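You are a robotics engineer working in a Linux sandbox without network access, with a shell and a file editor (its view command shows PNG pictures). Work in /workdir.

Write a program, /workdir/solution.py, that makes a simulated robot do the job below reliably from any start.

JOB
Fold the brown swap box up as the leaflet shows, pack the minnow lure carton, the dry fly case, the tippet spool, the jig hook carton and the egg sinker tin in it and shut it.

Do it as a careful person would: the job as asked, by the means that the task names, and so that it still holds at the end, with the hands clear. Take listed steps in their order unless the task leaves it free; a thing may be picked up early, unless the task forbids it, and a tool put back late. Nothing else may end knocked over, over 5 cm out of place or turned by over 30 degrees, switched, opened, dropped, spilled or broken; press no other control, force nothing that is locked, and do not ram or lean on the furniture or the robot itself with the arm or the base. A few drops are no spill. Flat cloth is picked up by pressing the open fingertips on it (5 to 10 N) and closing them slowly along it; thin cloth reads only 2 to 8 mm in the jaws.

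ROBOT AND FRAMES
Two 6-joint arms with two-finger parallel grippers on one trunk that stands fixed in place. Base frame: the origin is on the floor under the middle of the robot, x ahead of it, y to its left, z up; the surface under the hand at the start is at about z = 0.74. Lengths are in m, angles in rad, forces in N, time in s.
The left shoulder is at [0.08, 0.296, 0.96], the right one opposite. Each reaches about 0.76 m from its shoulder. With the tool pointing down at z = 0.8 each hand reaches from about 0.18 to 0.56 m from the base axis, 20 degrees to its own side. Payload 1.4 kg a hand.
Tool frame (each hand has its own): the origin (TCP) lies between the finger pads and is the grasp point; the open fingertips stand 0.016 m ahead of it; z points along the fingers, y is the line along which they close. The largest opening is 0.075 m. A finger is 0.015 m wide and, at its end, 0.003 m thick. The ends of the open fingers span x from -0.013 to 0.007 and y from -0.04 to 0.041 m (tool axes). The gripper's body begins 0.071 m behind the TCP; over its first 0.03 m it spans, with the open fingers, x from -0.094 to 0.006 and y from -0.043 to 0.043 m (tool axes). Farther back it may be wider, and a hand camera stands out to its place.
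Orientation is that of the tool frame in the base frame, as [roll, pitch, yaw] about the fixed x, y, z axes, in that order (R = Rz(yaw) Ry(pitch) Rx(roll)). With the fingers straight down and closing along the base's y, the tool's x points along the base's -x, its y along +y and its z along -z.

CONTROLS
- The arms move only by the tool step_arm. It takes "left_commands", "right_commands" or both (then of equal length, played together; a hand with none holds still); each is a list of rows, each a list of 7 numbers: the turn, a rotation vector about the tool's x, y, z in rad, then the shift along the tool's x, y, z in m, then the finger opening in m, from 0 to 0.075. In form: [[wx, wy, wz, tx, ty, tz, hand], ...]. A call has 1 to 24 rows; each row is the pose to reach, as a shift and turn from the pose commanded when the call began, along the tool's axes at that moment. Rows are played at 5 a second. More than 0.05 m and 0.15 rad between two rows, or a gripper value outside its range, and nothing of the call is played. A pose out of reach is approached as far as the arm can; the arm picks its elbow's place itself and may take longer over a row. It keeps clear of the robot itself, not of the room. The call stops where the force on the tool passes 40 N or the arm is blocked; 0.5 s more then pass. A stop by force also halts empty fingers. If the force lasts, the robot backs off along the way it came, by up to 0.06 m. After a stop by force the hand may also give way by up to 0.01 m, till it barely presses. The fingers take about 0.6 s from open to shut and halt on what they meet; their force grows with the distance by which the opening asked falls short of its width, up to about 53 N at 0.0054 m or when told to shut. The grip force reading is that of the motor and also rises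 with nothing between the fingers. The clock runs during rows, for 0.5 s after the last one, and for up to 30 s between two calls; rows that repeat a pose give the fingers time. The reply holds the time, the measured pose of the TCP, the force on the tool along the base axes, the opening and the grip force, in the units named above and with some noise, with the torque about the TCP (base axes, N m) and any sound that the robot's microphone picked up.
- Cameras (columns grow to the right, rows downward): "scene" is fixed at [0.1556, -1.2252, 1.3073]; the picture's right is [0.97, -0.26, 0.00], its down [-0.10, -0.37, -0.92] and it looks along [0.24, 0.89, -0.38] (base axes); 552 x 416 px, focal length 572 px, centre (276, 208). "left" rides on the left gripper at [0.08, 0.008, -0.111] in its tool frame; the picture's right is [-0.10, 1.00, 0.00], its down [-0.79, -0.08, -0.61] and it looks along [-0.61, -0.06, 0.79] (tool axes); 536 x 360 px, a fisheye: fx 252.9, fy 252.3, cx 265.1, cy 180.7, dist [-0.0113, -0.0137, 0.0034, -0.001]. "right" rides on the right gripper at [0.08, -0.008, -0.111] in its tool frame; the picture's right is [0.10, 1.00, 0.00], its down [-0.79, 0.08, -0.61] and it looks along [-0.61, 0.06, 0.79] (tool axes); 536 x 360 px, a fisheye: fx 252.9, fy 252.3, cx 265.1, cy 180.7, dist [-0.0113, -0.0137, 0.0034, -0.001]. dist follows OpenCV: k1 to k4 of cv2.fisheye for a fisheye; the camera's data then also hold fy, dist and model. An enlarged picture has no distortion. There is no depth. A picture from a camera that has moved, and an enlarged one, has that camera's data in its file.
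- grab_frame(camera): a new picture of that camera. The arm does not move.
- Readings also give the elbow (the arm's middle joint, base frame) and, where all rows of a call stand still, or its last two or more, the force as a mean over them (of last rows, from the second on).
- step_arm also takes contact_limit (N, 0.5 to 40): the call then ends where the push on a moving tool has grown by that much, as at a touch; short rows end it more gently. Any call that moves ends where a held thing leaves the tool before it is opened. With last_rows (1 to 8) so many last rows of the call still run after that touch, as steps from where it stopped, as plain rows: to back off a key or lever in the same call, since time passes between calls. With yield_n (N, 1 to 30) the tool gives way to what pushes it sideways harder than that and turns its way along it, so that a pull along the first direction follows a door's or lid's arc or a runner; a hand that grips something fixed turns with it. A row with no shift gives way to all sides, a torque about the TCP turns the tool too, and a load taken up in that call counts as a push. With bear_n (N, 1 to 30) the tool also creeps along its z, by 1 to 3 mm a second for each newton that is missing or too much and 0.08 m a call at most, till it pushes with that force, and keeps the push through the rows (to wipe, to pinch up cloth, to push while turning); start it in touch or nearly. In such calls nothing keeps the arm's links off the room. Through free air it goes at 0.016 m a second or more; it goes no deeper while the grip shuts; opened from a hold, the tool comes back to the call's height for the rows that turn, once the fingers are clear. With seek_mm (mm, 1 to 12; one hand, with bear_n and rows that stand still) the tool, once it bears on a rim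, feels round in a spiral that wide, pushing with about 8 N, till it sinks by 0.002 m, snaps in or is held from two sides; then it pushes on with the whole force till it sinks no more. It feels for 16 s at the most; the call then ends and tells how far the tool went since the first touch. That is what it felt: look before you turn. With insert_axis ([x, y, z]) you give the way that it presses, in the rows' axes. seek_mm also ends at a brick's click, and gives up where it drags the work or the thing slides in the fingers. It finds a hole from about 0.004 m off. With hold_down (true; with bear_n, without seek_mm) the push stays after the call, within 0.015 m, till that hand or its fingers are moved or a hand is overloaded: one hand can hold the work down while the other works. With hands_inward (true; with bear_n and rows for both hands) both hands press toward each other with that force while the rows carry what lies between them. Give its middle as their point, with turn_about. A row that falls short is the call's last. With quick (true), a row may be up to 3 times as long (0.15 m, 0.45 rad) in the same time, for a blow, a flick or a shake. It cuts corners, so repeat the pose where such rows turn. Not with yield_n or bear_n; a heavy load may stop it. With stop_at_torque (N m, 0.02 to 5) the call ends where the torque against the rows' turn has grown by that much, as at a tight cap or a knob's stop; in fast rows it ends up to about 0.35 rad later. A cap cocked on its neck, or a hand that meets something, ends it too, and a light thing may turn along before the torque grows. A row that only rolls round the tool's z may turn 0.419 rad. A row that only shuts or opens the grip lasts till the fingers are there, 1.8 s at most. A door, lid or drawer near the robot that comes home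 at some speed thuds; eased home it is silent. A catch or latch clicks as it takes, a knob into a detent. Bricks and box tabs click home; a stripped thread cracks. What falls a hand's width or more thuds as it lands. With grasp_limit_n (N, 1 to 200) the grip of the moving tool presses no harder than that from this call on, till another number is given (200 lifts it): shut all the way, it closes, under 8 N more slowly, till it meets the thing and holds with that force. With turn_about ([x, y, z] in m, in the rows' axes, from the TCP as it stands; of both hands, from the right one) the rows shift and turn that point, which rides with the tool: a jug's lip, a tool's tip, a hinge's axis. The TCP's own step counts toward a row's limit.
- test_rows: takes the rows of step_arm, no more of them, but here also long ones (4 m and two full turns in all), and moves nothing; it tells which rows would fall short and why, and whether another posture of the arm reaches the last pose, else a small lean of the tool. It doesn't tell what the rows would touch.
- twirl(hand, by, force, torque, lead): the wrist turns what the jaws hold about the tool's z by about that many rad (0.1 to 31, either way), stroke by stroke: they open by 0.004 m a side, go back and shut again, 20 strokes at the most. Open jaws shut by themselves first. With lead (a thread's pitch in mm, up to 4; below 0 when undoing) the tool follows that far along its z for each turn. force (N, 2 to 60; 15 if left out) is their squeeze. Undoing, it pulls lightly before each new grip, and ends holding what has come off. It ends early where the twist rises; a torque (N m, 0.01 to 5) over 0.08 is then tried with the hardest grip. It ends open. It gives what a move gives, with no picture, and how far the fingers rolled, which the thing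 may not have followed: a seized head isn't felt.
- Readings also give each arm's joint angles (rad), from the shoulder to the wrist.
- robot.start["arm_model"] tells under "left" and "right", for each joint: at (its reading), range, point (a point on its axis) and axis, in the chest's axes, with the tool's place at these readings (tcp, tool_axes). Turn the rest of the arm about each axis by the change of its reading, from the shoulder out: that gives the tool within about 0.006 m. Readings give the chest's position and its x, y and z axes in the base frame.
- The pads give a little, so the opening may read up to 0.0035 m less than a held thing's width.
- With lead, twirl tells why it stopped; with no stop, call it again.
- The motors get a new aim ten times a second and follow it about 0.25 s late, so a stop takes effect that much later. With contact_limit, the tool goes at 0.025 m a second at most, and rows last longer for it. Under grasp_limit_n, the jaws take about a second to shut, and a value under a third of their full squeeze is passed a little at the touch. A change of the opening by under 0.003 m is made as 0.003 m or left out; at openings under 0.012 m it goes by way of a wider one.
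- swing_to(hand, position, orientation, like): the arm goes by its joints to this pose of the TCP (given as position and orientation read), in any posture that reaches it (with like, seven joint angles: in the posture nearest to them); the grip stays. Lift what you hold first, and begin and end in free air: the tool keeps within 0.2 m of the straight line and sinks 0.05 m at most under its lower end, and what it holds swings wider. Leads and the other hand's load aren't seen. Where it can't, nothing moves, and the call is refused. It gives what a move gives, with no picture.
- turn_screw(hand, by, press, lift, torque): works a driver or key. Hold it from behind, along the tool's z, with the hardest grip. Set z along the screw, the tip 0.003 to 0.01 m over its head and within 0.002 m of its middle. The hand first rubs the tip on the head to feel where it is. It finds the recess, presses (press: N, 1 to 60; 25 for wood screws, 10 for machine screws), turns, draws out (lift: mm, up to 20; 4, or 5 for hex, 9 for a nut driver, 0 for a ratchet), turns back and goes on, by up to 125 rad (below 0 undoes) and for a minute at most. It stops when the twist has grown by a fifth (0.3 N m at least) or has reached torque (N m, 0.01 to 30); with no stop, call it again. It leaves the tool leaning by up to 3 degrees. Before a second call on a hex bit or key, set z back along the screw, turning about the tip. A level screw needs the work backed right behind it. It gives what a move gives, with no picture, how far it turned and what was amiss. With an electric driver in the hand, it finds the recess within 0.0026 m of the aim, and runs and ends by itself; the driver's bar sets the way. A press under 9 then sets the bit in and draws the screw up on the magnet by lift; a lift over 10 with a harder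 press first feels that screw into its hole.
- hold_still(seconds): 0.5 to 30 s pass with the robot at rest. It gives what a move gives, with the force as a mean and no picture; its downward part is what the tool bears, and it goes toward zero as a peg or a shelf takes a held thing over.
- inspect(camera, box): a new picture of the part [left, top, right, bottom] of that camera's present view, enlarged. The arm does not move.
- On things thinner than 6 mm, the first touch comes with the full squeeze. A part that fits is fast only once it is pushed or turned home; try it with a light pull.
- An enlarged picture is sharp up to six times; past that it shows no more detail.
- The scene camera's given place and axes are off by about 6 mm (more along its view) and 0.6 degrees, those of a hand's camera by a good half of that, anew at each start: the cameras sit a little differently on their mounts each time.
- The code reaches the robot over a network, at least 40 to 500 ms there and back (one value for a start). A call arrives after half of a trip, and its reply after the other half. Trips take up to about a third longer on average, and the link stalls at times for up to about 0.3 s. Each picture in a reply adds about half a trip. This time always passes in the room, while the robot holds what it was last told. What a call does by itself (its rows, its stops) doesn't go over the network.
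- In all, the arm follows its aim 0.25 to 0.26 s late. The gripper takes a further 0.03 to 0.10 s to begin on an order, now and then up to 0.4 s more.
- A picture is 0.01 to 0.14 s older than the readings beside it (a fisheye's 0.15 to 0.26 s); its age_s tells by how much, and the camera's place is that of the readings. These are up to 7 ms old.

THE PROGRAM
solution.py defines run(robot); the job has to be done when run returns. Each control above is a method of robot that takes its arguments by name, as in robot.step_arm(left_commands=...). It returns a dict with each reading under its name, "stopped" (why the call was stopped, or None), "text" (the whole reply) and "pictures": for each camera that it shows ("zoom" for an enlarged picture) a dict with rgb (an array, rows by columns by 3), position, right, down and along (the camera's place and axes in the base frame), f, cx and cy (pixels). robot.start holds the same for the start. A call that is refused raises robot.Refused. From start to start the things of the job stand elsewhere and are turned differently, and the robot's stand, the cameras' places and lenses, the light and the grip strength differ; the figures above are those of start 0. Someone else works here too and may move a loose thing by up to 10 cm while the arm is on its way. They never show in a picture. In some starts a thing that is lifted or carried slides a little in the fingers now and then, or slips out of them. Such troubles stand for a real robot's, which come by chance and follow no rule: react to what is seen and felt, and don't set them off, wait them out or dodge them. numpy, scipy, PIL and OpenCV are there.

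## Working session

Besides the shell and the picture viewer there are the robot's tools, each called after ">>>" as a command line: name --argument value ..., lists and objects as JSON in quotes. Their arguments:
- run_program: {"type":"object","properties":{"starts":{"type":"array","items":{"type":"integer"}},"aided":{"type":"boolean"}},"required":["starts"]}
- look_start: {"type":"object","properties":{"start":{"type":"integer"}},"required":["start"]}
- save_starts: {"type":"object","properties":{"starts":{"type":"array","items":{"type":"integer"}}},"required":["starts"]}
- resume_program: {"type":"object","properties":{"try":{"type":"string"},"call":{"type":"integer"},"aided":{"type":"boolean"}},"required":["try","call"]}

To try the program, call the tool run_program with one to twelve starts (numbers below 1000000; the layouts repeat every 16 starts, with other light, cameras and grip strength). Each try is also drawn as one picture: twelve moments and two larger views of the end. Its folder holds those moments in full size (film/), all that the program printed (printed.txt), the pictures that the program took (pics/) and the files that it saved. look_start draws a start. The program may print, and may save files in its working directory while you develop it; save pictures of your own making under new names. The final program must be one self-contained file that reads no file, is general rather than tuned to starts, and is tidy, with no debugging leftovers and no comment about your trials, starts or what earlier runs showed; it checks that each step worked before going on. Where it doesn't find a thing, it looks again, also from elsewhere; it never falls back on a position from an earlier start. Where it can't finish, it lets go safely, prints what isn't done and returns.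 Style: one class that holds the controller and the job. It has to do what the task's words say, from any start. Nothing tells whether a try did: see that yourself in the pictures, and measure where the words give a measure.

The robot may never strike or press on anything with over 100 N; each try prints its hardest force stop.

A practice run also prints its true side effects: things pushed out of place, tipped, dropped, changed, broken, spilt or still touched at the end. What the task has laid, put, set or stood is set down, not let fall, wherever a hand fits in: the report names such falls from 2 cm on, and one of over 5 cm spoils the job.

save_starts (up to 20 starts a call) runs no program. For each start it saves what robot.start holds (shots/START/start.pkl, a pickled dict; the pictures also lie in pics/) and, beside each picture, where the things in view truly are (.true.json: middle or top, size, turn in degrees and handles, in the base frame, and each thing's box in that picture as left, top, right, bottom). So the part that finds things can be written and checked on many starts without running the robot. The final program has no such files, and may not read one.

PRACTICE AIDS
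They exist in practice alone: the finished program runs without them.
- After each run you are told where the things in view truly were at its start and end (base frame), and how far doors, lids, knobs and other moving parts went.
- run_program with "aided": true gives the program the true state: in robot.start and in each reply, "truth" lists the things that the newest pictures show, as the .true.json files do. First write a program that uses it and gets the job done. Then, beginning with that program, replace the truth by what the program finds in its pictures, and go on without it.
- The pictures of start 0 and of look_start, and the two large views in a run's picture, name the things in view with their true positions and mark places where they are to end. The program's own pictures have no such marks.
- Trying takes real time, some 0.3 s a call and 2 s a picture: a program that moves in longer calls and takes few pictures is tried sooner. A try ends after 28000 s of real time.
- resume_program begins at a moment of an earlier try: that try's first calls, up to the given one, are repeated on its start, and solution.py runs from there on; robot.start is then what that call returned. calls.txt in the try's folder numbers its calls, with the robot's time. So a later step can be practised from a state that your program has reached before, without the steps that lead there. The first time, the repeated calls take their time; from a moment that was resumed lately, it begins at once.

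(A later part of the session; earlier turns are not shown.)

```bash
cd /workdir && ls && cat exp/e12.py && cat dev/common.py
```

```text
dev
dry.py
e1.py
e2.py
e3.py
exp
geo.py
last.sh
mk.py
mk.sh
model.py
mont.py
ms.sh
pics
rob.py
runs
shots
solution.py
src
start0
t1.py
t10.py
t2.py
t3.py
t4.py
t5.py
t6.py
t7.py
t8.py
t9.py
v
viz.py
def main(b):
    H, n, s, h = vec(-.1015, 0, 0), vec(-1, 0, 0), 1, 'right'
    S = lambda *a, **k: straddle(b, H, n, s, *a, **k)
    def sh(t): b.show(h, t); b.snap(t, (-.05, 0, .03), .16)
    a = .004
    b.move(h, S(a + .004, .052, 0, 0, z=.008), S(a + .004, .052, 0, 1, z=0), S(a + .004, .052, 0, 18, z=0), step=.004)
    b.move(h, S(a, .006, 0, 18, 0, z=0), S(a, .006, 0, 18, 0, z=0), S(a, .006, 10, 15, 0, z=0), step=.003, grasp_limit_n=200)
    b.move(h, S(a, .006, 0, 12, z=0), S(a, .05, 0, 8, z=0), S(a + .002, .052, 0, 0, z=.012), S(a + .002, .052, 0, 0, z=.06), step=.004); cheat(b)
    R = lean(0, 10, 60); y = -.045
    b.move(h, pose(b.world((-.145, y, .06)), R, 0))
    hold(b, 'left', (.03, .05, .001), lean(-80, 35, -80)); cheat(b); b.mark('held')
    for top in (140, 160):
        th = now(b, 'right side')
        def at(th, F, r=.033):
            d = vec(-cos(th), 0, sin(th)); t = vec(sin(th), 0, cos(th))
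            if th < 90: p = H + vec(-.043 * cos(th) - .007, y, r * sin(th)); t = unit(t + vec(1, 0, 0))
            else: p = H + y * vec(0, 1, 0) + r * d - .005 * t
            return pose(b.world(p), R, 0, F * t), t
        p0 = at(th - 12, 0)[0]; b.move(h, pose(p0.p + .04 * UP, R, 0), p0, step=.01); F = 0
        while th < top:
            th = min(top, th + 12); P, t = at(th, F); b.move(h, P, step=.004)
            lag = -b.miss(h) @ t; F = max(0, F + 350 * lag); log('th', round(th), 'F', round(F, 1), 'lag', round(lag * 1e3, 1)); sh('th%d' % th)
        b.move(h, at(top, F)[0], step=.004); sh('top')
        b.move(h, at(top - 30, F * .4)[0], at(top - 60, 0)[0], at(top - 85, 0)[0], step=.005); b.move(h, pose(b.tool(h)[0] + .04 * UP)); cheat(b)
        b.mark('top%d' % top)
def axes(z, y):
    z = unit(np.asarray(z, float)); y = unit(y - z * (z @ y))
    return np.c_[np.cross(y, z), y, z]
def lean(heading, tilt, roll=0):
    """fingers point down, tipped by tilt toward heading; roll about the vertical before tipping"""
    return rz(heading) @ ry(-tilt) @ rz(-heading) @ rz(roll) @ DOWN
PARK = {'left': vec(.3, .38, .96), 'right': vec(.3, -.45, .96)}
def calibrate(b):
    s = b.raw.start
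    V = {c: b.view(c, s['pictures'][c]) for c in ('scene', 'right')}
    b.find_blank(V.values()); log([b.fit_flat(V['right']), b.fit_flat(V['scene'])])
    b.move('right', pose(PARK['right'], DOWN, OPEN))
    for h in HANDS:
        foot = b.arms[h].points[0]
        for x, y, z, t, sd, r in [(-.06, -.02, .12, 0, 0, 0), (-.02, -.06, .05, 20, 25, 60), (0, 0, .08, 10, -25, 95), (.04, 0, .12, 35, 0, 0), (0, -.02, .05, 20, -30, -50), (-.04, .02, .1, 0, 20, -90), (-.05, 0, .03, 10, 0, 0)]:
            tip = b.world((x, y + (.03 if h == 'left' else -.03), z)); d = tip - foot
            az = math.degrees(math.atan2(d[1], d[0])); extra = max(0, (np.hypot(d[0], d[1]) - .42) / .0045)
            R = rz(az) @ ry(-t - extra) @ rx(sd) @ rz(r) @ DOWN
            try:
                b.move(h, pose(tip, R, OPEN))
            except Failed as e:
                log(e); continue
            v = b.shoot(h); before = b.local(b.tool(h)[0])
            r = b.fit(v, b.finger_edges, [14, 8, 4, 2, 2] if b.P[ARM[h].mount, ARM[h].mount][4, 4] > .001 ** 2 else [2, 2])
            sh = b.fit_flat(v)
            log(h, round(sh, 2), len(r), r.std().round(2), 'shift', ((b.local(b.tool(h)[0]) - before) * 1e3).round(1), 'miss', (b.miss(h) * 1e3).round(1))
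        b.move(h, pose(b.tool(h)[0] + .06 * UP), pose(PARK[h], DOWN, 0))
    log('box', b.x[:6].round(4))
def straddle(b, H, n, s, anchor, span, phi, N, asked=None, z=.001, pitch=0):
    """inner finger on the card `anchor` inside the hinge point H, outer finger `span` further out along n; s=+1: tool y points outward"""
    n = np.asarray(n, float); y = cos(phi) * n + sin(phi) * UP
    R = axes(sin(phi) * n - cos(phi) * UP, s * y) @ ry(pitch)
    p, R = b.world(np.asarray(H, float) - anchor * n + z * UP, R)
    return pose(p, R, span if asked is None else max(0, asked), (0, 0, -N), at=(0, -s * span / 2, 0))
TRUE_OFF = vec(-.0045, -.0019)
def cheat(b):
    b.snap('cheat'); T = b.robot.truth; n = max(t['n'] for t in T.values()); A, B = [], []
    piv = {'right side': (-.1015, -.0005), 'left side': (.1015, -.0005), 'front wall': (0, .0815), 'back wall': (0, -.0815)}
    for k, p in piv.items():
        if k in T and T[k]['n'] == n: A.append(p); B.append(T[k]['pivot'][:2])
    box = T['brown swap box']; yaws = [math.radians((box['yaw'] + 360) % 360 - 180)]
    for k, s in (('right side', 90), ('left side', -90), ('front wall', 0), ('back wall', 180)):
        if k in T and T[k]['n'] == n: yaws.append((math.atan2(T[k]['axis'][1], T[k]['axis'][0]) - math.radians(s) + math.pi) % (2 * math.pi) - math.pi)
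    yaw = np.mean(yaws[1:] or yaws); R = rot((0, 0, yaw))[:2, :2]
    c = np.mean([box['centre'][:2]] + [q - R @ p for p, q in zip(np.array(A), np.array(B))], 0)
    b.x[:2] = c + TRUE_OFF; b.x[5] = yaw - .008; log('   cheat', c.round(4), np.degrees(yaws).round(1))
def now(b, name):
    return b.robot.truth[name]['now']
def pinch(b, h, H, n, s, L, a, th0, th1, N=26, S=15, tag=''):
    St = lambda *q, **k: straddle(b, H, n, s, *q, **k)
    sp0 = a + L * cos(th0); op = min(OPEN, sp0 + .005)
    b.move(h, St(a, op, 0, 0, z=.012 + L * sin(th0)), St(a, op, -4, 0, z=.008), step=.01)
    b.move(h, St(a, op, -4, 1, z=0), St(a, op, -4, 1, z=0), step=.003)
    b.move(h, St(a, op, -4, N, z=0), step=.003)
    b.move(h, *[St(a, sp0, -4, N, sp0 - .015, z=0)] * 6, step=.003, grasp_limit_n=S); b.show(h, 'sq', -s)
    rows = []
    for th in np.linspace(th0, th1, 9):
        d = vec(a + L * cos(th), L * sin(th) - .003); bite = L * sin(th0)
        sp = math.sqrt(d @ d - bite ** 2); phi = math.degrees(math.atan2(d[1], d[0]) - math.atan2(bite, sp))
        rows.append(St(a, sp, phi, N, sp - .012, z=0))
    b.move(h, *rows, step=.003); b.show(h, 'up', -s); b.snap('up' + tag, H + .02 * UP, .12)
    b.move(h, St(a, op, phi * .3, N / 2, z=0), St(a, op, 0, 0, z=.002), St(a, op, 0, 0, z=.01), step=.004)
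def hold(b, h, p, R, N=28):
    W = b.world; p = vec(*p)
    b.move(h, pose(W(p + .08 * UP), R, 0), pose(W(p + .012 * UP)))
    b.move(h, pose(W(p), force=(0, 0, -1)), pose(force=(0, 0, -1)), step=.004)
    b.move(h, pose(force=(0, 0, -N))); b.show(h, 'hold')
def unhold(b, h, up=.08):
    b.move(h, pose(force=(0, 0, 0))); b.move(h, pose(b.tool(h)[0] + up * UP))
```

```bash
cd /workdir && cat src/a_geo.py src/b_core.py dev/harness.py
```

```text
"""Fold a flat mailer blank into a box, pack five goods into it and shut it."""
import math
from types import SimpleNamespace

import cv2
import numpy as np
from scipy import ndimage
from scipy.spatial.transform import Rotation

HANDS = ("left", "right")
JOINTS = [0, 1, 3, 4, 5, 6]
TABLE = 0.74
CARD = 0.003
TIP = 0.016
OPEN = 0.075
DOWN = np.diag([-1.0, 1.0, -1.0])
UP = np.array([0.0, 0.0, 1.0])
STIFFNESS = np.array([80.0, 80.0, 80.0, 10.0, 10.0, 10.0])


def vec(*v):
    return np.array(v, float)


def unit(v):
    return v / (np.linalg.norm(v, axis=-1, keepdims=True) + 1e-12)


def rot(v):
    return cv2.Rodrigues(np.asarray(v, float))[0]


def unrot(R):
    return Rotation.from_matrix(R).as_rotvec()


def rx(deg):
    return rot((math.radians(deg), 0, 0))


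def ry(deg):
    return rot((0, math.radians(deg), 0))


def rz(deg):
    return rot((0, 0, math.radians(deg)))


def sin(deg):
    return math.sin(math.radians(deg))


def cos(deg):
    return math.cos(math.radians(deg))


def pose(p=None, R=None, gap=None, force=(0, 0, 0), finger=0, at=(0, 0, 0)):
    """A place for the middle between the fingertips, or for one of them, and the force to push with there."""
    return SimpleNamespace(p=p, R=R, gap=gap, force=np.asarray(force, float), finger=finger, at=np.asarray(at, float))


def squared(M):
    """The rotation nearest to a matrix of rounded axes."""
    u, _, vt = np.linalg.svd(np.asarray(M, float))
    return u @ vt


def project(pic, Q):
    """Pixels of points that are given in the camera's own axes."""
    f, fy = pic["f"], pic.get("fy", pic["f"])
    if pic.get("model") == "fisheye":
        r = np.hypot(Q[..., 0], Q[..., 1]) + 1e-12
        th = np.arctan2(r, Q[..., 2])
        k, t2 = pic["dist"], np.minimum(th, 1.5) ** 2
        s = th * (1 + t2 * (k[0] + t2 * (k[1] + t2 * (k[2] + t2 * k[3])))) / r
    else:
        s = 1 / np.maximum(Q[..., 2], 1e-4)
    return np.stack([pic["cx"] + f * Q[..., 0] * s, pic["cy"] + fy * Q[..., 1] * s], -1)


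def sample(image, uv):
    """Bilinear values of a float image at an n x m x 2 array of pixels."""
    uv = uv.astype(np.float32)
    return cv2.remap(image, uv[..., 0], uv[..., 1], cv2.INTER_LINEAR, borderMode=cv2.BORDER_REPLICATE)


def blank_panels():
    """The blank lying flat, in the box frame: +y is the front wall, -y the lid, N and F the near and far side."""
    panels = {}

    def add(name, parent, pivot, axis, outline):
        panels[name] = SimpleNamespace(parent=parent, pivot=vec(*pivot, 1.5) / 1000, axis=vec(*axis),
                                       outline=np.array(outline, float) / 1000)

    def both(*half):
        return list(half) + [(-x, y) for x, y in half[::-1]]

    add("base", None, (0, 0), (1, 0, 0), both((101.5, -81.5), (101.5, -79), (101.5, 78), (101.5, 81.5)))
    add("front", "base", (0, 81.5), (1, 0, 0), both((101.5, 81.5), (102.5, 88), (102.5, 124.3), (98.7, 124.3)))
    add("top", "front", (0, 124.3), (1, 0, 0), both((98.7, 124.3), (98.7, 131.2)))
    add("inner", "top", (0, 131.2), (1, 0, 0),
        both((98.7, 131.2), (95.8, 173), (73, 173), (71, 176), (41, 176), (39, 173)))
    add("back", "base", (0, -81.5), (-1, 0, 0), both((97.3, -125), (101.5, -125), (101.5, -81.5)))
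    add("lid", "back", (0, -125), (-1, 0, 0),
        both((91.8, -278.5), (97.3, -278.5), (97.3, -270), (97.3, -130), (97.3, -125)))
    add("flap", "lid", (0, -278.5), (-1, 0, 0), both((80.7, -311.6), (91.8, -278.5)))
    for s, k in ((1, "F"), (-1, "N")):
        def own(*points):
            return [(s * x, y) for x, y in points][::s]

        add("side" + k, "base", (s * 101.5, 0), (0, -s, 0),
            own((101.5, -79), (104.8, -79), (142.6, -79), (144.5, -79), (144.5, 78), (142.6, 78), (104.8, 78),
                (101.5, 78)))
        add("fear" + k, "side" + k, (s * 124, 78), (1, 0, 0),
            own((104.8, 78), (142.6, 78), (142.6, 114.7), (132.5, 134.7), (104.8, 134.7)))
        add("bear" + k, "side" + k, (s * 124, -79), (-1, 0, 0),
            own((104.8, -128.3), (132.5, -128.3), (142.6, -108.3), (142.6, -79), (104.8, -79)))
        add("wing" + k, "lid", (s * 97.3, -200), (0, -s, 0),
            own((97.3, -270), (132, -257), (132, -168.5), (125, -154.5), (117.3, -143.5), (108.7, -134.2),
                (97.3, -130)))
    return panels


PANELS = blank_panels()
NAMES = list(PANELS)


def panel_frames(angles):
    """Turn and shift of each panel from flat to folded, for crease angles (rad) in the order of NAMES."""
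    frames = {"base": (np.eye(3), np.zeros(3))}
    for name, angle in zip(NAMES[1:], angles[1:]):
        panel = PANELS[name]
        R, t = frames[panel.parent]
        r = rot(panel.axis * angle)
        frames[name] = (R @ r, t + R @ (panel.pivot - r @ panel.pivot))
    return frames


def finger_parts(gap):
    """Convex pieces of the gripper in the tool frame, as corner points."""
    cuts = [(0.016, -0.006, 0.0025), (-0.012, -0.03, 0.0074), (-0.033, -0.05, 0.016), (-0.052, -0.08, 0.024),
            (-0.068, -0.094, 0.024)]
    parts = [np.array([[x, s * (gap / 2 + y), z] for z, x0, t in pair for x in (x0, 0.006) for y in (0, t)])
             for s in (1, -1) for pair in zip(cuts, cuts[1:])]
    return parts + [np.array([[x, y, z] for x in (-0.094, 0.008) for y in (-0.043, 0.043) for z in (-0.064, -0.1)])]


def finger_outline(gap):
    """Points, tangents and outward directions of the open fingers' silhouette as the hand camera sees it."""
    rows = []
    for s in (1, -1):
        for z in (13, 10, 6, 2, -2, -6, -10, -16, -22, -28, -34, -40):
            slope = 0.178 if z > -12 else 0.418
            rows.append(([6, s * (gap * 500 + 7.4 - slope * (z + 12)), z], [0, -s * slope, 1], [0, s, 0]))
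        for z, inset in ((14, .49), (10, .45), (6, .38), (2, .34), (-3, .51), (-8, .74), (-14, 1.08), (-20, 1.56)):
            x = np.interp(z, [-33, -13, 16], [-50, -30, -6])
            rows.append(([x, s * (gap * 500 + inset), z], [0.85, 0, 1], [0, -s, 0]))
        rows += [([5, s * (gap * 500 + 1), 15.75], [0, 1, 0], [0, 0, 1])] * 3
    return [np.array(part, float) / 1000 for part in zip(*rows)]


def camera_mount(hand):
    s = 1 if hand == "left" else -1
    z, x = vec(-0.6088, -0.0598 * s, 0.791), vec(-0.0976 * s, 0.9952, 0)
    return vec(0.081, 0.0083 * s, -0.1107), squared(np.c_[x, np.cross(z, x), z])


def forward(arm, q):
    """TCP, tool axes, and a point and the axis of each joint."""
    R, t, points, axes = np.eye(3), np.zeros(3), np.empty((6, 3)), np.empty((6, 3))
    for i in range(6):
        points[i], axes[i] = R @ arm.points[i] + t, R @ arm.axes[i]
        R = R @ rot(arm.axes[i] * (q[i] - arm.at[i]))
        t = points[i] - R @ arm.points[i]
    return R @ arm.tcp + t, R @ arm.tool, points, axes


def inverse(arm, p, R, q):
    """Joint angles near q for a pose, and by how much they miss it."""
    for _ in range(60):
        here, turn, points, axes = forward(arm, q)
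        miss = np.r_[p - here, 0.2 * cv2.Rodrigues(R @ turn.T)[0].ravel()]
        if np.linalg.norm(miss) < 2e-5:
            break
        J = np.r_[np.cross(axes, here - points).T, 0.2 * axes.T]
        dq = np.linalg.solve(J.T @ J + 2e-5 * np.eye(6), J.T @ miss)
        step = np.clip(q + dq * min(1, 0.4 / (np.abs(dq).max() + 1e-9)), arm.low, arm.high) - q
        q = q + step
        if np.abs(step).max() < 1e-6:
            break
    return q, float(np.linalg.norm(miss))


def error_terms(arm, q, slack):
    """How the true joint angles depend on the unknown offsets, sag and backlash of an arm."""
    p, R, points, axes = forward(arm, q)
    masses = vec(1.1, 0.7, 0.45, 0.4, 0.65)
    centres = np.array([(points[1] + points[2]) / 2, (points[2] + points[3]) / 2, points[4], points[5],
                        p + R @ vec(-0.04, 0, -0.1)])
    load = vec(0, *(9.81 * np.cross(UP, axes[j]) @ (masses[j - 1:] @ (centres[j - 1:] - points[j]))
                    for j in range(1, 5)), 0)
    return np.c_[np.eye(6), np.diag(load)[:, 1:5], np.diag(np.tanh(load / 0.1))[:, 3:5], np.diag(slack)]


# Layout of the estimated state: the box's shift and turn, its creases, the scene camera, and for each arm
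# its joint errors, the shift of its foot and the turn and shift of its camera.
BOX, FOLDS, SCENE = slice(0, 6), slice(6, 21), slice(21, 27)
ARM = {hand: SimpleNamespace(joints=slice(i, i + 18), foot=slice(i + 18, i + 21), mount=slice(i + 21, i + 27))
       for hand, i in zip(HANDS, (27, 54))}
STATES = 81


class Failed(Exception):
    """A step of the job could not be done."""


class BoxPacker:
    """Estimates the arms' errors and the state of the box from pictures, and does the job."""

    def __init__(self, robot):
        self.robot = robot
        self.arms = {}
        chest = vec(*robot.start["chest position"])
        for hand in HANDS:
            model = robot.start["arm_model"][hand]
            limits = np.array(model["range"])[JOINTS]
            self.arms[hand] = SimpleNamespace(
                at=np.array(model["at"])[JOINTS], low=limits[:, 0] + 0.04, high=limits[:, 1] - 0.04,
                points=np.array(model["point"])[JOINTS] + chest, axes=unit(np.array(model["axis"])[JOINTS]),
                tcp=np.array(model["tcp"]) + chest, tool=squared(np.array(model["tool_axes"]).T),
                drag=vec(0.004, 0.013, 0.009, 0.009, 0.010, 0.007), way=np.zeros(6), grip=OPEN, wrench=np.zeros(6))
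        self.take_readings(robot.start)
        for hand, arm in self.arms.items():
            arm.sent = arm.read
            arm.q_sent = arm.q.copy()
            arm.q_aim = arm.q.copy()
        self.x = np.zeros(STATES)
        spread = np.zeros(STATES)
        spread[BOX] = 0.02, 0.02, 0.002, 1e-4, 1e-4, 0.05
        spread[FOLDS] = 1e-4
        spread[SCENE] = 0.012, 0.012, 0.012, 0.008, 0.008, 0.008
        for part in ARM.values():
            spread[part.joints] = np.radians([1, 1.8, 1.8, 1.8, 1.5, 1.5, .15, .2, .4, .4, .3, .3, .2, .1, .1, .1, .1, .1])
            spread[part.foot] = 0.002
            spread[part.mount] = 0.005, 0.005, 0.005, 0.0035, 0.0035, 0.0035
        self.P = np.diag(spread ** 2)
        self.x[2] = TABLE

    # ------------------------------------------------------------------ readings and frames

    def take_readings(self, reply):
        for hand, arm in self.arms.items():
            arm.read = (vec(*reply[hand + "_position"]), Rotation.from_euler("xyz", reply[hand + "_orientation"]).as_matrix())
            arm.q = np.array(reply[hand + "_joint angles"])[JOINTS]
            arm.gap = reply[hand + "_finger_gap"]
            arm.force = vec(*reply[hand + "_ft_force"])

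    def true_joints(self, hand, q, slack):
        return q + error_terms(self.arms[hand], q, slack) @ self.x[ARM[hand].joints]

    def slack(self, hand):
        arm = self.arms[hand]
        return np.tanh((arm.q_sent - arm.q) / 0.003)

    def tool(self, hand, q=None):
        """Where the middle between the fingertips truly is, and the tool's axes."""
        arm = self.arms[hand]
        p, R, _, _ = forward(arm, self.true_joints(hand, arm.q if q is None else q, self.slack(hand)))
        return p + self.x[ARM[hand].foot] + TIP * R[:, 2], R

    def finger(self, hand, finger):
        """Where the inner edge of one fingertip truly is."""
        p, R = self.tool(hand)
        return p + finger * self.arms[hand].gap / 2 * R[:, 1]

    def box_frame(self):
        return self.x[0:3].copy(), rot(self.x[3:6])

    def world(self, point, R=None):
        """A point, or a pose, of the box frame in the base frame."""
        origin, turn = self.box_frame()
        p = origin + np.asarray(point, float) @ turn.T
        return p if R is None else (p, turn @ R)

    def local(self, point):
        origin, turn = self.box_frame()
        return (np.asarray(point, float) - origin) @ turn

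    def angle(self, name):
        return math.degrees(self.x[FOLDS][NAMES.index(name)])

    def expect(self, name, degrees, spread):
        """Replace what is known about a crease."""
        i = FOLDS.start + NAMES.index(name)
        self.x[i] = math.radians(degrees)
        self.P[i, :] = self.P[:, i] = 0
        self.P[i, i] = math.radians(spread) ** 2

    def loosen(self, shift, degrees):
        """Allow for the box having slid."""
        self.P[[0, 1, 5], [0, 1, 5]] += vec(shift, shift, math.radians(degrees)) ** 2

    # ------------------------------------------------------------------ motion

    def solve(self, hand, tip, R, seed):
        """The joint readings at which the fingertips truly are at a pose, and by how much they miss it."""
        arm = self.arms[hand]
        error = self.true_joints(hand, seed, np.zeros(6)) - seed
        p = tip - TIP * R[:, 2] - self.x[ARM[hand].foot]
        q, miss = inverse(arm, p, R, seed + error)
        if np.abs(q - error - seed).max() > 0.05:
            error = self.true_joints(hand, q - error, np.zeros(6)) - (q - error)
        return np.clip(q - error, arm.low, arm.high), miss

    def aimed(self, hand):
        """Where the middle between the fingertips was last sent, and the tool's axes."""
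        arm = self.arms[hand]
        p, R, _, _ = forward(arm, self.true_joints(hand, arm.q_aim, np.zeros(6)))
        return p + self.x[ARM[hand].foot] + TIP * R[:, 2], R

    def line(self, hand, poses, step):
        """Rows (joint angles, opening, joint torques) along straight lines through poses."""
        arm = self.arms[hand]
        q, grip, wrench = arm.q_aim, arm.grip, arm.wrench
        p0, R0 = self.aimed(hand)
        rows = []
        for pose in poses:
            R, gap = R0 if pose.R is None else pose.R, grip if pose.gap is None else pose.gap
            lever = R @ (pose.at + vec(0, pose.finger * gap / 2, 0))
            p = p0 if pose.p is None else pose.p - lever
            push = np.r_[pose.force, np.cross(lever, pose.force)]
            turn = unrot(R0.T @ R)
            n = max(1, math.ceil(max(np.linalg.norm(p - p0) / step, np.linalg.norm(turn) / min(0.09, 12 * step),
                                     np.linalg.norm((push - wrench)[:3]) / 4) - 0.01))
            for t in np.arange(1, n + 1) / n:
                tip = p0 + (p - p0) * t
                q, miss = self.solve(hand, tip, R0 @ rot(turn * t), q)
                if miss > 0.004:
                    raise Failed("the %s hand does not reach %s" % (hand, np.round(p, 3)))
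                _, _, points, axes = forward(arm, q)
                torques = np.c_[np.cross(axes, tip - points), axes] @ (wrench + (push - wrench) * t)
                rows.append((q, grip + (gap - grip) * t, torques))
            p0, R0, grip, wrench = p, R, gap, push
        arm.planned = wrench
        return rows

    def play(self, plans, **options):
        """Run rows, leading each joint by its friction and by the torque asked of it. Tells whether they all ran."""
        leads = {}
        for hand, rows in plans.items():
            arm, leads[hand] = self.arms[hand], []
            last = arm.q_aim if arm.wrench.any() else arm.q
            for q, grip, torques in rows:
< truncated lines 354-398 >
...ir, trim the command joint by joint till the hand is where it was sent."""
        arm = self.arms[hand]
        for attempt in range(5):
            lead = arm.q_sent - arm.q
            if attempt == 0:
                trailing = lead * arm.way > 0.3 * arm.drag
                arm.drag = np.where(trailing, 0.8 * arm.drag + 0.2 * np.minimum(np.abs(lead), 2 * arm.drag), arm.drag)
            if np.linalg.norm(self.miss(hand)) < within:
                break
            short = arm.q_aim - self.x[ARM[hand].joints][12:] * self.slack(hand) - arm.q
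            onward = short * lead > 0
            trim = np.where(onward, arm.q_sent + short, arm.q + short + np.sign(short) * 0.85 * arm.drag)
            off = np.abs(short) > 0.0012
            arm.way = np.where(off, np.sign(short), arm.way)
            self.send({hand: [(np.where(off, trim, arm.q_sent), arm.grip)]})

    def reach(self, hand, *poses, step=0.025, within=0.001):
        self.move(hand, *poses, step=step)
        self.settle(hand, within)

    # ------------------------------------------------------------------ pictures

    def shoot(self, hand):
        arm = self.arms[hand]
        self.send({hand: [(arm.q_sent, arm.grip)]})
        return self.view(hand, self.robot.grab_frame(camera=hand)["pictures"][hand])

    def view(self, camera, pic):
        """A picture with all that is needed to place its camera."""
        view = SimpleNamespace(camera=camera, pic=pic, rgb=pic["rgb"].astype(np.float32), wobble=np.zeros(6))
        view.hidden = np.zeros(pic["rgb"].shape[:2], np.uint8)
        if camera in HANDS:
            arm = self.arms[camera]
            view.q, view.gap, view.terms = arm.q, arm.gap, error_terms(arm, arm.q, self.slack(camera))
            p, R = self.mount(camera)
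            for part in finger_parts(arm.gap):
                dense = (part[:, None, None] + (part[None, :, None] - part[:, None, None]) * vec(0, .33, .66)[:, None]).reshape(-1, 3)
                cv2.fillConvexPoly(view.hidden, cv2.convexHull(project(pic, (dense - p) @ R).astype(np.int32)), 1)
            margin = 9 if self.P[ARM[camera].mount, ARM[camera].mount][4, 4] < 0.001 ** 2 else 25
            view.hidden = cv2.dilate(view.hidden, np.ones((margin, margin), np.uint8))
            rows, columns = np.indices(view.hidden.shape)
            view.hidden[np.hypot(columns - pic["cx"], rows - pic["cy"]) > 250] = 1
        view.hidden[:3], view.hidden[-3:], view.hidden[:, :3], view.hidden[:, -3:] = 1, 1, 1, 1
        return view

    def mount(self, hand):
        p, R = camera_mount(hand)
        error = self.x[ARM[hand].mount]
        return p + error[3:], rot(error[:3]) @ R

    def camera(self, view):
        """Place and axes of a picture's camera, and how its turn and shift depend on the state and the wobble."""
        J = np.zeros((6, STATES + 6))
        if view.camera == "scene":
            pic = view.pic
            J[:, SCENE] = np.eye(6)
            axes = squared(np.c_[pic["right"], pic["down"], pic["along"]])
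            return vec(*pic["position"]) + self.x[SCENE][3:], rot(self.x[SCENE][:3]) @ axes, J
        part = ARM[view.camera]
        p, R, points, axes = forward(self.arms[view.camera], view.q + view.terms @ self.x[part.joints])
        offset, turn = self.mount(view.camera)
        eye = p + R @ offset
        J[:, part.joints] = np.r_[axes.T, np.cross(axes, eye - points).T] @ view.terms
        J[3:, part.foot] = np.eye(3)
        J[:, part.mount] = np.kron(np.eye(2), R)
        J[:, STATES:] = np.eye(6)
        return eye + self.x[part.foot] + view.wobble[3:], rot(view.wobble[:3]) @ R @ turn, J

    def unhidden(self, view, uv):
        height, width = view.hidden.shape
        return view.hidden[np.clip(uv[..., 1], 0, height - 1).astype(int), np.clip(uv[..., 0], 0, width - 1).astype(int)] == 0

    def normals(self, pic, Q, tangent, outward):
        """Pixels of edge points, the edges' outward normals there, and the pixels gained along them per metre."""
        uv = project(pic, Q)
        slopes = np.stack([(project(pic, Q + 1e-5 * e) - uv) / 1e-5 for e in np.eye(3)], -1)
        along = unit(np.einsum("nij,nj->ni", slopes, tangent))
        n = np.c_[along[:, 1], -along[:, 0]]
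        gain = np.einsum("ni,nij->nj", n, slopes)
        side = np.where((gain * outward).sum(1) < 0, -1.0, 1.0)[:, None]
        return uv, n * side, gain * side

    def steepest(self, image, uv, n, reach, blur):
        """Where an image falls most steeply along normals, and how steeply."""
        d = np.arange(-math.ceil(reach) - 3, math.ceil(reach) + 3.01, 0.5)
        fall = -2 * ndimage.gaussian_filter1d(sample(image, uv[:, None] + n[:, None] * d[:, None]), 2 * blur, axis=1, order=1)
        k = np.where(np.abs(d) <= reach + 0.25, fall, -1e9).argmax(1)
        a, b, c = (fall[np.arange(len(k)), k + i] for i in (-1, 0, 1))
        peak = (b >= a) & (b >= c)
        return d[k] + 0.25 * np.clip((a - c) / np.minimum(a - 2 * b + c, -1e-9), -1, 1), np.where(peak, b, 0)

    def fit(self, view, measure, schedule):
        """Update the state from one picture; measure(view, reach) gives Jacobian, residuals and their spread."""
        prior = np.r_[self.x, np.zeros(6)]
        information = np.zeros((STATES + 6,) * 2)
        information[:STATES, :STATES] = np.linalg.inv(self.P)
        information[STATES:, STATES:] = np.diag(1 / vec(.002, .002, .002, .0005, .0005, .0005) ** 2)
        for reach in schedule:
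            J, r, spread = measure(view, reach)
            state, step = np.r_[self.x, view.wobble], np.zeros(STATES + 6)
            for _ in range(6):
                w = 1 / (spread ** 2 + (r - J @ step) ** 2 * (spread / max(0.5, reach / 4)) ** 2)
                H = information + J.T @ (J * w[:, None])
                step = np.linalg.solve(H, J.T @ (w * r) + information @ (prior - state))
            self.x, view.wobble = (state + step)[:STATES], (state + step)[STATES:]
        self.P = np.linalg.inv(H)[:STATES, :STATES]
        return r - J @ step

    def finger_edges(self, view, reach):
        p, R = self.mount(view.camera)
        points, tangents, outward = finger_outline(view.gap)
        uv, n, gain = self.normals(view.pic, (points - p) @ R, tangents @ R, outward @ R)
        offset, strength = self.steepest(-view.rgb[..., 0], uv, n, reach, max(0.75, reach / 8))
        J = np.zeros((len(uv), STATES + 6))
        gain = gain @ R.T
        J[:, ARM[view.camera].mount] = np.c_[np.cross(gain, points - p), -gain]
        good = strength > 12 / max(1, reach / 6)
        return J[good], offset[good], np.full(good.sum(), 1.0)

    def flat_edges(self, view, reach):
        """The outline of the blank while it lies flat."""
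        eye, axes, twist = self.camera(view)
        origin, turn = self.box_frame()
        points, outward = FLAT
        arms = points @ turn.T
        outward = outward @ turn.T
        uv, n, gain = self.normals(view.pic, (arms + origin - eye) @ axes, np.cross(outward, UP) @ axes, outward @ axes)
        red, green, blue = np.moveaxis(view.rgb, 2, 0)
        if reach > 5:
            total = red + green + blue + 30
            image = 400 * (np.clip((red - blue) / total, -.1, .12) + np.clip((red - green) / total, -.1, 0) + 0.1 * np.log(red + 20))
        else:
            image = red.copy()
        offset, strength = self.steepest(image, uv, n, reach, max(0.65, reach / 8))
        view.looked = self.unhidden(view, uv)
        good = view.looked & (strength > 0.25 * np.median(strength[view.looked]) if view.looked.any() else False)
        gain = gain @ axes.T
        J = np.c_[np.cross(gain, arms + origin - eye), -gain] @ twist
        J[:, BOX] = np.c_[gain, np.cross(arms, gain)]
        return J[good], offset[good], np.full(good.sum(), 0.8)

    def top_view(self, view, xs, ys, z):
        """A picture laid onto a level plane, and which of it is seen."""
        eye, axes, _ = self.camera(view)
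        grid = np.stack([*np.meshgrid(xs, ys, indexing="ij"), np.full((len(xs), len(ys)), z)], -1)
        uv = project(view.pic, (grid - eye) @ axes)
        return sample(view.rgb, uv), self.unhidden(view, uv)

    def find_blank(self, views):
        """Rough place of the flat blank: where its shape best covers card colour and leaves other colours around."""
        cell = 0.005
        xs, ys = np.arange(-0.1, 1.1, cell), np.arange(-1.0, 0.8, cell)
        evidence = np.zeros((len(xs), len(ys)), np.float32)
        for view in views:
            top, seen = self.top_view(view, xs, ys, TABLE + CARD)
            red, green, blue = np.moveaxis(top, 2, 0)
            warm = np.clip((red - blue) / (top.sum(2) + 30), -0.1, 0.1) + 2 * np.clip((red - green) / (top.sum(2) + 30), -0.1, 0)
            warm += 0.05 * np.log(red + 20)
            evidence += seen * np.clip((warm - np.median(warm[seen])) / 0.08, -1.5, 1)
        best = (-np.inf,)
        for yaw in range(-30, 31, 3):
            shape = np.zeros((141, 141), np.uint8)
            for panel in PANELS.values():
                cv2.fillPoly(shape, [np.round((panel.outline @ rz(yaw)[:2, :2].T)[:, ::-1] / cell + 70).astype(np.int32)], 1)
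            rim = cv2.dilate(shape, np.ones((9, 9), np.uint8)) - shape
            inside = shape - 0.7 * cv2.erode(shape, np.ones((11, 11), np.uint8))
            score = cv2.matchTemplate(evidence, (inside / inside.sum() - rim / rim.sum()).astype(np.float32), cv2.TM_CCORR)
            i, j = np.unravel_index(score.argmax(), score.shape)
            best = max(best, (score[i, j], xs[i + 70], ys[j + 70], yaw))
        self.x[[0, 1, 5]] = best[1], best[2], math.radians(best[3])
        return best[0]

    def fit_flat(self, view):
        """Fit the flat blank in a picture; keep the result only if most of the outline agrees."""
        x, P = self.x.copy(), self.P.copy()
        J, _, _ = self.flat_edges(view, 6)
        if len(J) < 30:
            return 0.0
        doubt = np.sqrt(np.einsum("ni,ij,nj->n", J[:, :STATES], P, J[:, :STATES])).mean()
        residuals = self.fit(view, self.flat_edges, [r for r in (24, 14, 8) if r < 5 * doubt + 6] + [4, 2.5, 2.5])
        share = (np.abs(residuals) < 0.8).sum() / max(view.looked.sum(), 1)
        if share < 0.6:
            self.x, self.P = x, P
        return share


def flat_samples():
    points, outward = [], []
    edges = [(a, b) for panel in PANELS.values() for a, b in zip(panel.outline, np.roll(panel.outline, -1, 0))]
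    shared = {tuple(np.r_[b, a].round(4)) for a, b in edges}
    for a, b in edges:
        length = np.linalg.norm(b - a)
        if length > 0.008 and tuple(np.r_[a, b].round(4)) not in shared:
            for t in np.linspace(0.003, length - 0.003, max(2, int(length / 0.005))):
                p = a + (b - a) * t / length
                if not (abs(abs(p[0]) - 0.103) < 0.003 and 0.07 < abs(p[1]) < 0.126):
                    points.append([*p, CARD])
                    outward.append([(b - a)[1] / length, (a - b)[0] / length, 0])
    return np.array(points), np.array(outward)


FLAT = flat_samples()


import pickle, base64, zlib, time, traceback
np.set_printoptions(suppress=True, linewidth=200)
RECS = []
LOG = open('log.txt', 'w')
def log(*a):
    print(*a, file=LOG, flush=True)
class Counter:
    def __init__(s, r, n):
        s.r = r; s.n = n; s.start = r.start; s.Refused = r.Refused; s.truth = {}; s.t = 0; s.pics = 0; s.last = r.start
        s.eat(r.start)
    def eat(s, r):
        for t in r.get('truth') or []:
            s.truth[t['name'].replace('brown swap box ', '')] = dict(t, n=s.n)
    def __getattr__(s, k):
        f = getattr(s.r, k)
        def g(**a):
            s.n += 1
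            r = f(**a); s.eat(r); s.t = r.get('time_s', s.t)
            if 'left_position' in r: s.last = r
            txt = r['text']
            if r.get('stopped'): log('#', s.n, 'STOP', r['stopped'])
            odd = [l for l in txt.split('\n') if not l.startswith(('time_s', 'left_', 'right_', 'chest', 'left joints', 'right joints', 'truth')) and l.strip()]
            odd = [l for l in odd if 'joints allow' not in l and len(l) > (0 if k not in ('inspect', 'grab_frame') else 90)]
            if odd: log('#', s.n, 'TEXT', [l[:260] for l in odd])
            return r
        return g
class Dev(BoxPacker):
    def __init__(s, robot):
        s.raw = robot
        if CHECK:
            d = pickle.loads(zlib.decompress(base64.b85decode(CHECK)))
            s.robot = Counter(robot, d.pop('n')); s.robot.truth = d.pop('truth'); s.__dict__.update(d)
            for a in s.arms.values(): a.__dict__.setdefault('wrench', np.zeros(6))
        else:
            BoxPacker.__init__(s, Counter(robot, 0))
    def note(s, reply):
        pass
    def rec(s, h):
        a = s.arms[h]; RECS.append((h, a.q_sent.copy(), a.q.copy(), a.force.copy(), vec(*s.robot.last[h + '_wrist_torque'])))
        pickle.dump(RECS, open('recs.pkl', 'wb'))
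    def mark(s, name):
        s.send({'right': [(s.arms['right'].q_sent, s.arms['right'].grip)]})
        d = {k: v for k, v in s.__dict__.items() if k not in ('robot', 'raw')}
        d['n'] = s.robot.n; d['truth'] = s.robot.truth
        pickle.dump(d, open('ck_%s.pkl' % name, 'wb')); log('MARK', name, s.robot.n, s.robot.t)
    def show(s, h, tag='', finger=0):
        p = s.finger(h, finger); a = s.arms[h]
        log('#', s.robot.n, tag, h, 't', s.robot.t, 'tip', (s.local(p) * 1e3).round(1), 'miss', (s.miss(h) * 1e3).round(1), 'F', a.force, 'gap', a.gap, 'grip', s.robot.last[h + '_grip_force'])
    def angles(s, tag=''):
        T = s.robot.truth; n = max(t['n'] for t in T.values()) if T else 0
        b = T.get('brown swap box')
        log('   ', tag, {k.replace('right ', 'N').replace('left ', 'F'): t['now'] for k, t in T.items() if 'now' in t and t['n'] == n and abs(t['now']) > .4}, b and (b['centre'], b['yaw'], b['tilt']))
    def snap(s, tag='', at=(0, 0, .02), half=.2):
        if not hasattr(s, 'scenepic'):
            s.scenepic = {k: v for k, v in s.robot.grab_frame(camera='scene')['pictures']['scene'].items() if k != 'rgb'}
        pic = s.scenepic
        Q = (s.world(at) - pic['position']) @ np.c_[pic['right'], pic['down'], pic['along']]
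        u, v = project(pic, Q); w = half * pic['f'] / Q[2]
        r = s.robot.inspect(camera='scene', box=[int(max(0, u - w)), int(max(0, v - w * .75)), int(min(552, u + w)), int(min(416, v + w * .75))])
        cv2.imwrite('s_%04d_%s.jpg' % (s.robot.n, tag), r['pictures']['zoom']['rgb'][:, :, ::-1])
        s.angles(tag)
    def hand_snap(s, h, tag=''):
        v = s.shoot(h)
        cv2.imwrite('s_%04d_%s.jpg' % (s.robot.n, tag), v.pic['rgb'][:, :, ::-1]); s.angles(tag)
        pickle.dump(dict(q=v.q, gap=v.gap, terms=v.terms, camera=h, pic=v.pic, x=s.x, P=s.P, truth=s.robot.truth), open('v_%04d_%s.pkl' % (s.robot.n, tag), 'wb'))
        return v
def run(robot):
    b = Dev(robot)
    try:
        main(b)
    except Exception:
        log(traceback.format_exc()); print(traceback.format_exc()[-600:])
```

```bash
cd /workdir && grep -n "def play" -A 62 src/b_core.py
```

```text
137:    def play(self, plans, **options):
138-        """Run rows, leading each joint by its friction and by the torque asked of it. Tells whether they all ran."""
139-        leads = {}
140-        for hand, rows in plans.items():
141-            arm, leads[hand] = self.arms[hand], []
142-            last = arm.q_aim if arm.wrench.any() else arm.q
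143-            for q, grip, torques in rows:
144-                moving = np.abs(q - last) > 0.0015
145-                arm.way = np.where(moving, np.sign(q - last), arm.way)
146-                last = np.where(moving, q, last)
147-                lash = self.x[ARM[hand].joints][12:] * arm.way
148-                leads[hand].append((q - lash + arm.way * arm.drag + torques / STIFFNESS, grip))
149-            arm.q_aim, arm.wrench = rows[-1][0], arm.planned
150-        return self.send(leads, **options)
151-
152-    def send(self, plans, **options):
153-        """Send rows of commanded joint angles as they are."""
154-        count = max(map(len, plans.values()))
155-        poses = {hand: [(*forward(self.arms[hand], q)[:2], q, grip) for q, grip in rows + rows[-1:] * (count - len(rows))]
156-                 for hand, rows in plans.items()}
157-        for first in range(0, count, 24):
158-            commands = {}
159-            for hand, rows in poses.items():
160-                p0, R0 = self.arms[hand].sent
161-                commands[hand + "_commands"] = [
162-                    [*map(float, unrot(R0.T @ R)), *map(float, (p - p0) @ R0), float(np.clip(grip, 0, OPEN))]
163-                    for p, R, _, grip in rows[first:first + 24]]
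164-            reply = self.robot.step_arm(**commands, **options)
165-            self.take_readings(reply)
166-            self.note(reply)
167-            for hand, rows in poses.items():
168-                arm = self.arms[hand]
169-                p, R, arm.q_sent, arm.grip = rows[first:first + 24][-1]
170-                arm.sent = (p, R)
171-                if reply["stopped"]:
172-                    arm.sent, arm.q_sent, arm.q_aim, arm.wrench = arm.read, arm.q.copy(), arm.q.copy(), np.zeros(6)
173-            if reply["stopped"]:
174-                return False
175-        return True
176-
177-    def note(self, reply):
178-        pass
179-
180-    def move(self, hand, *poses, step=0.025, **options):
181-        return self.play({hand: self.line(hand, poses, step)}, **options)
182-
183-    def miss(self, hand):
184-        """How far the fingertips are from where they were sent."""
185-        return self.tool(hand)[0] - self.aimed(hand)[0]
186-
187-    def settle(self, hand, within=0.001):
188-        """In free air, trim the command joint by joint till the hand is where it was sent."""
189-        arm = self.arms[hand]
190-        for attempt in range(5):
191-            lead = arm.q_sent - arm.q
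192-            if attempt == 0:
193-                trailing = lead * arm.way > 0.3 * arm.drag
194-                arm.drag = np.where(trailing, 0.8 * arm.drag + 0.2 * np.minimum(np.abs(lead), 2 * arm.drag), arm.drag)
195-            if np.linalg.norm(self.miss(hand)) < within:
196-                break
197-            short = arm.q_aim - self.x[ARM[hand].joints][12:] * self.slack(hand) - arm.q
198-            onward = short * lead > 0
199-            trim = np.where(onward, arm.q_sent + short, arm.q + short + np.sign(short) * 0.85 * arm.drag)
```

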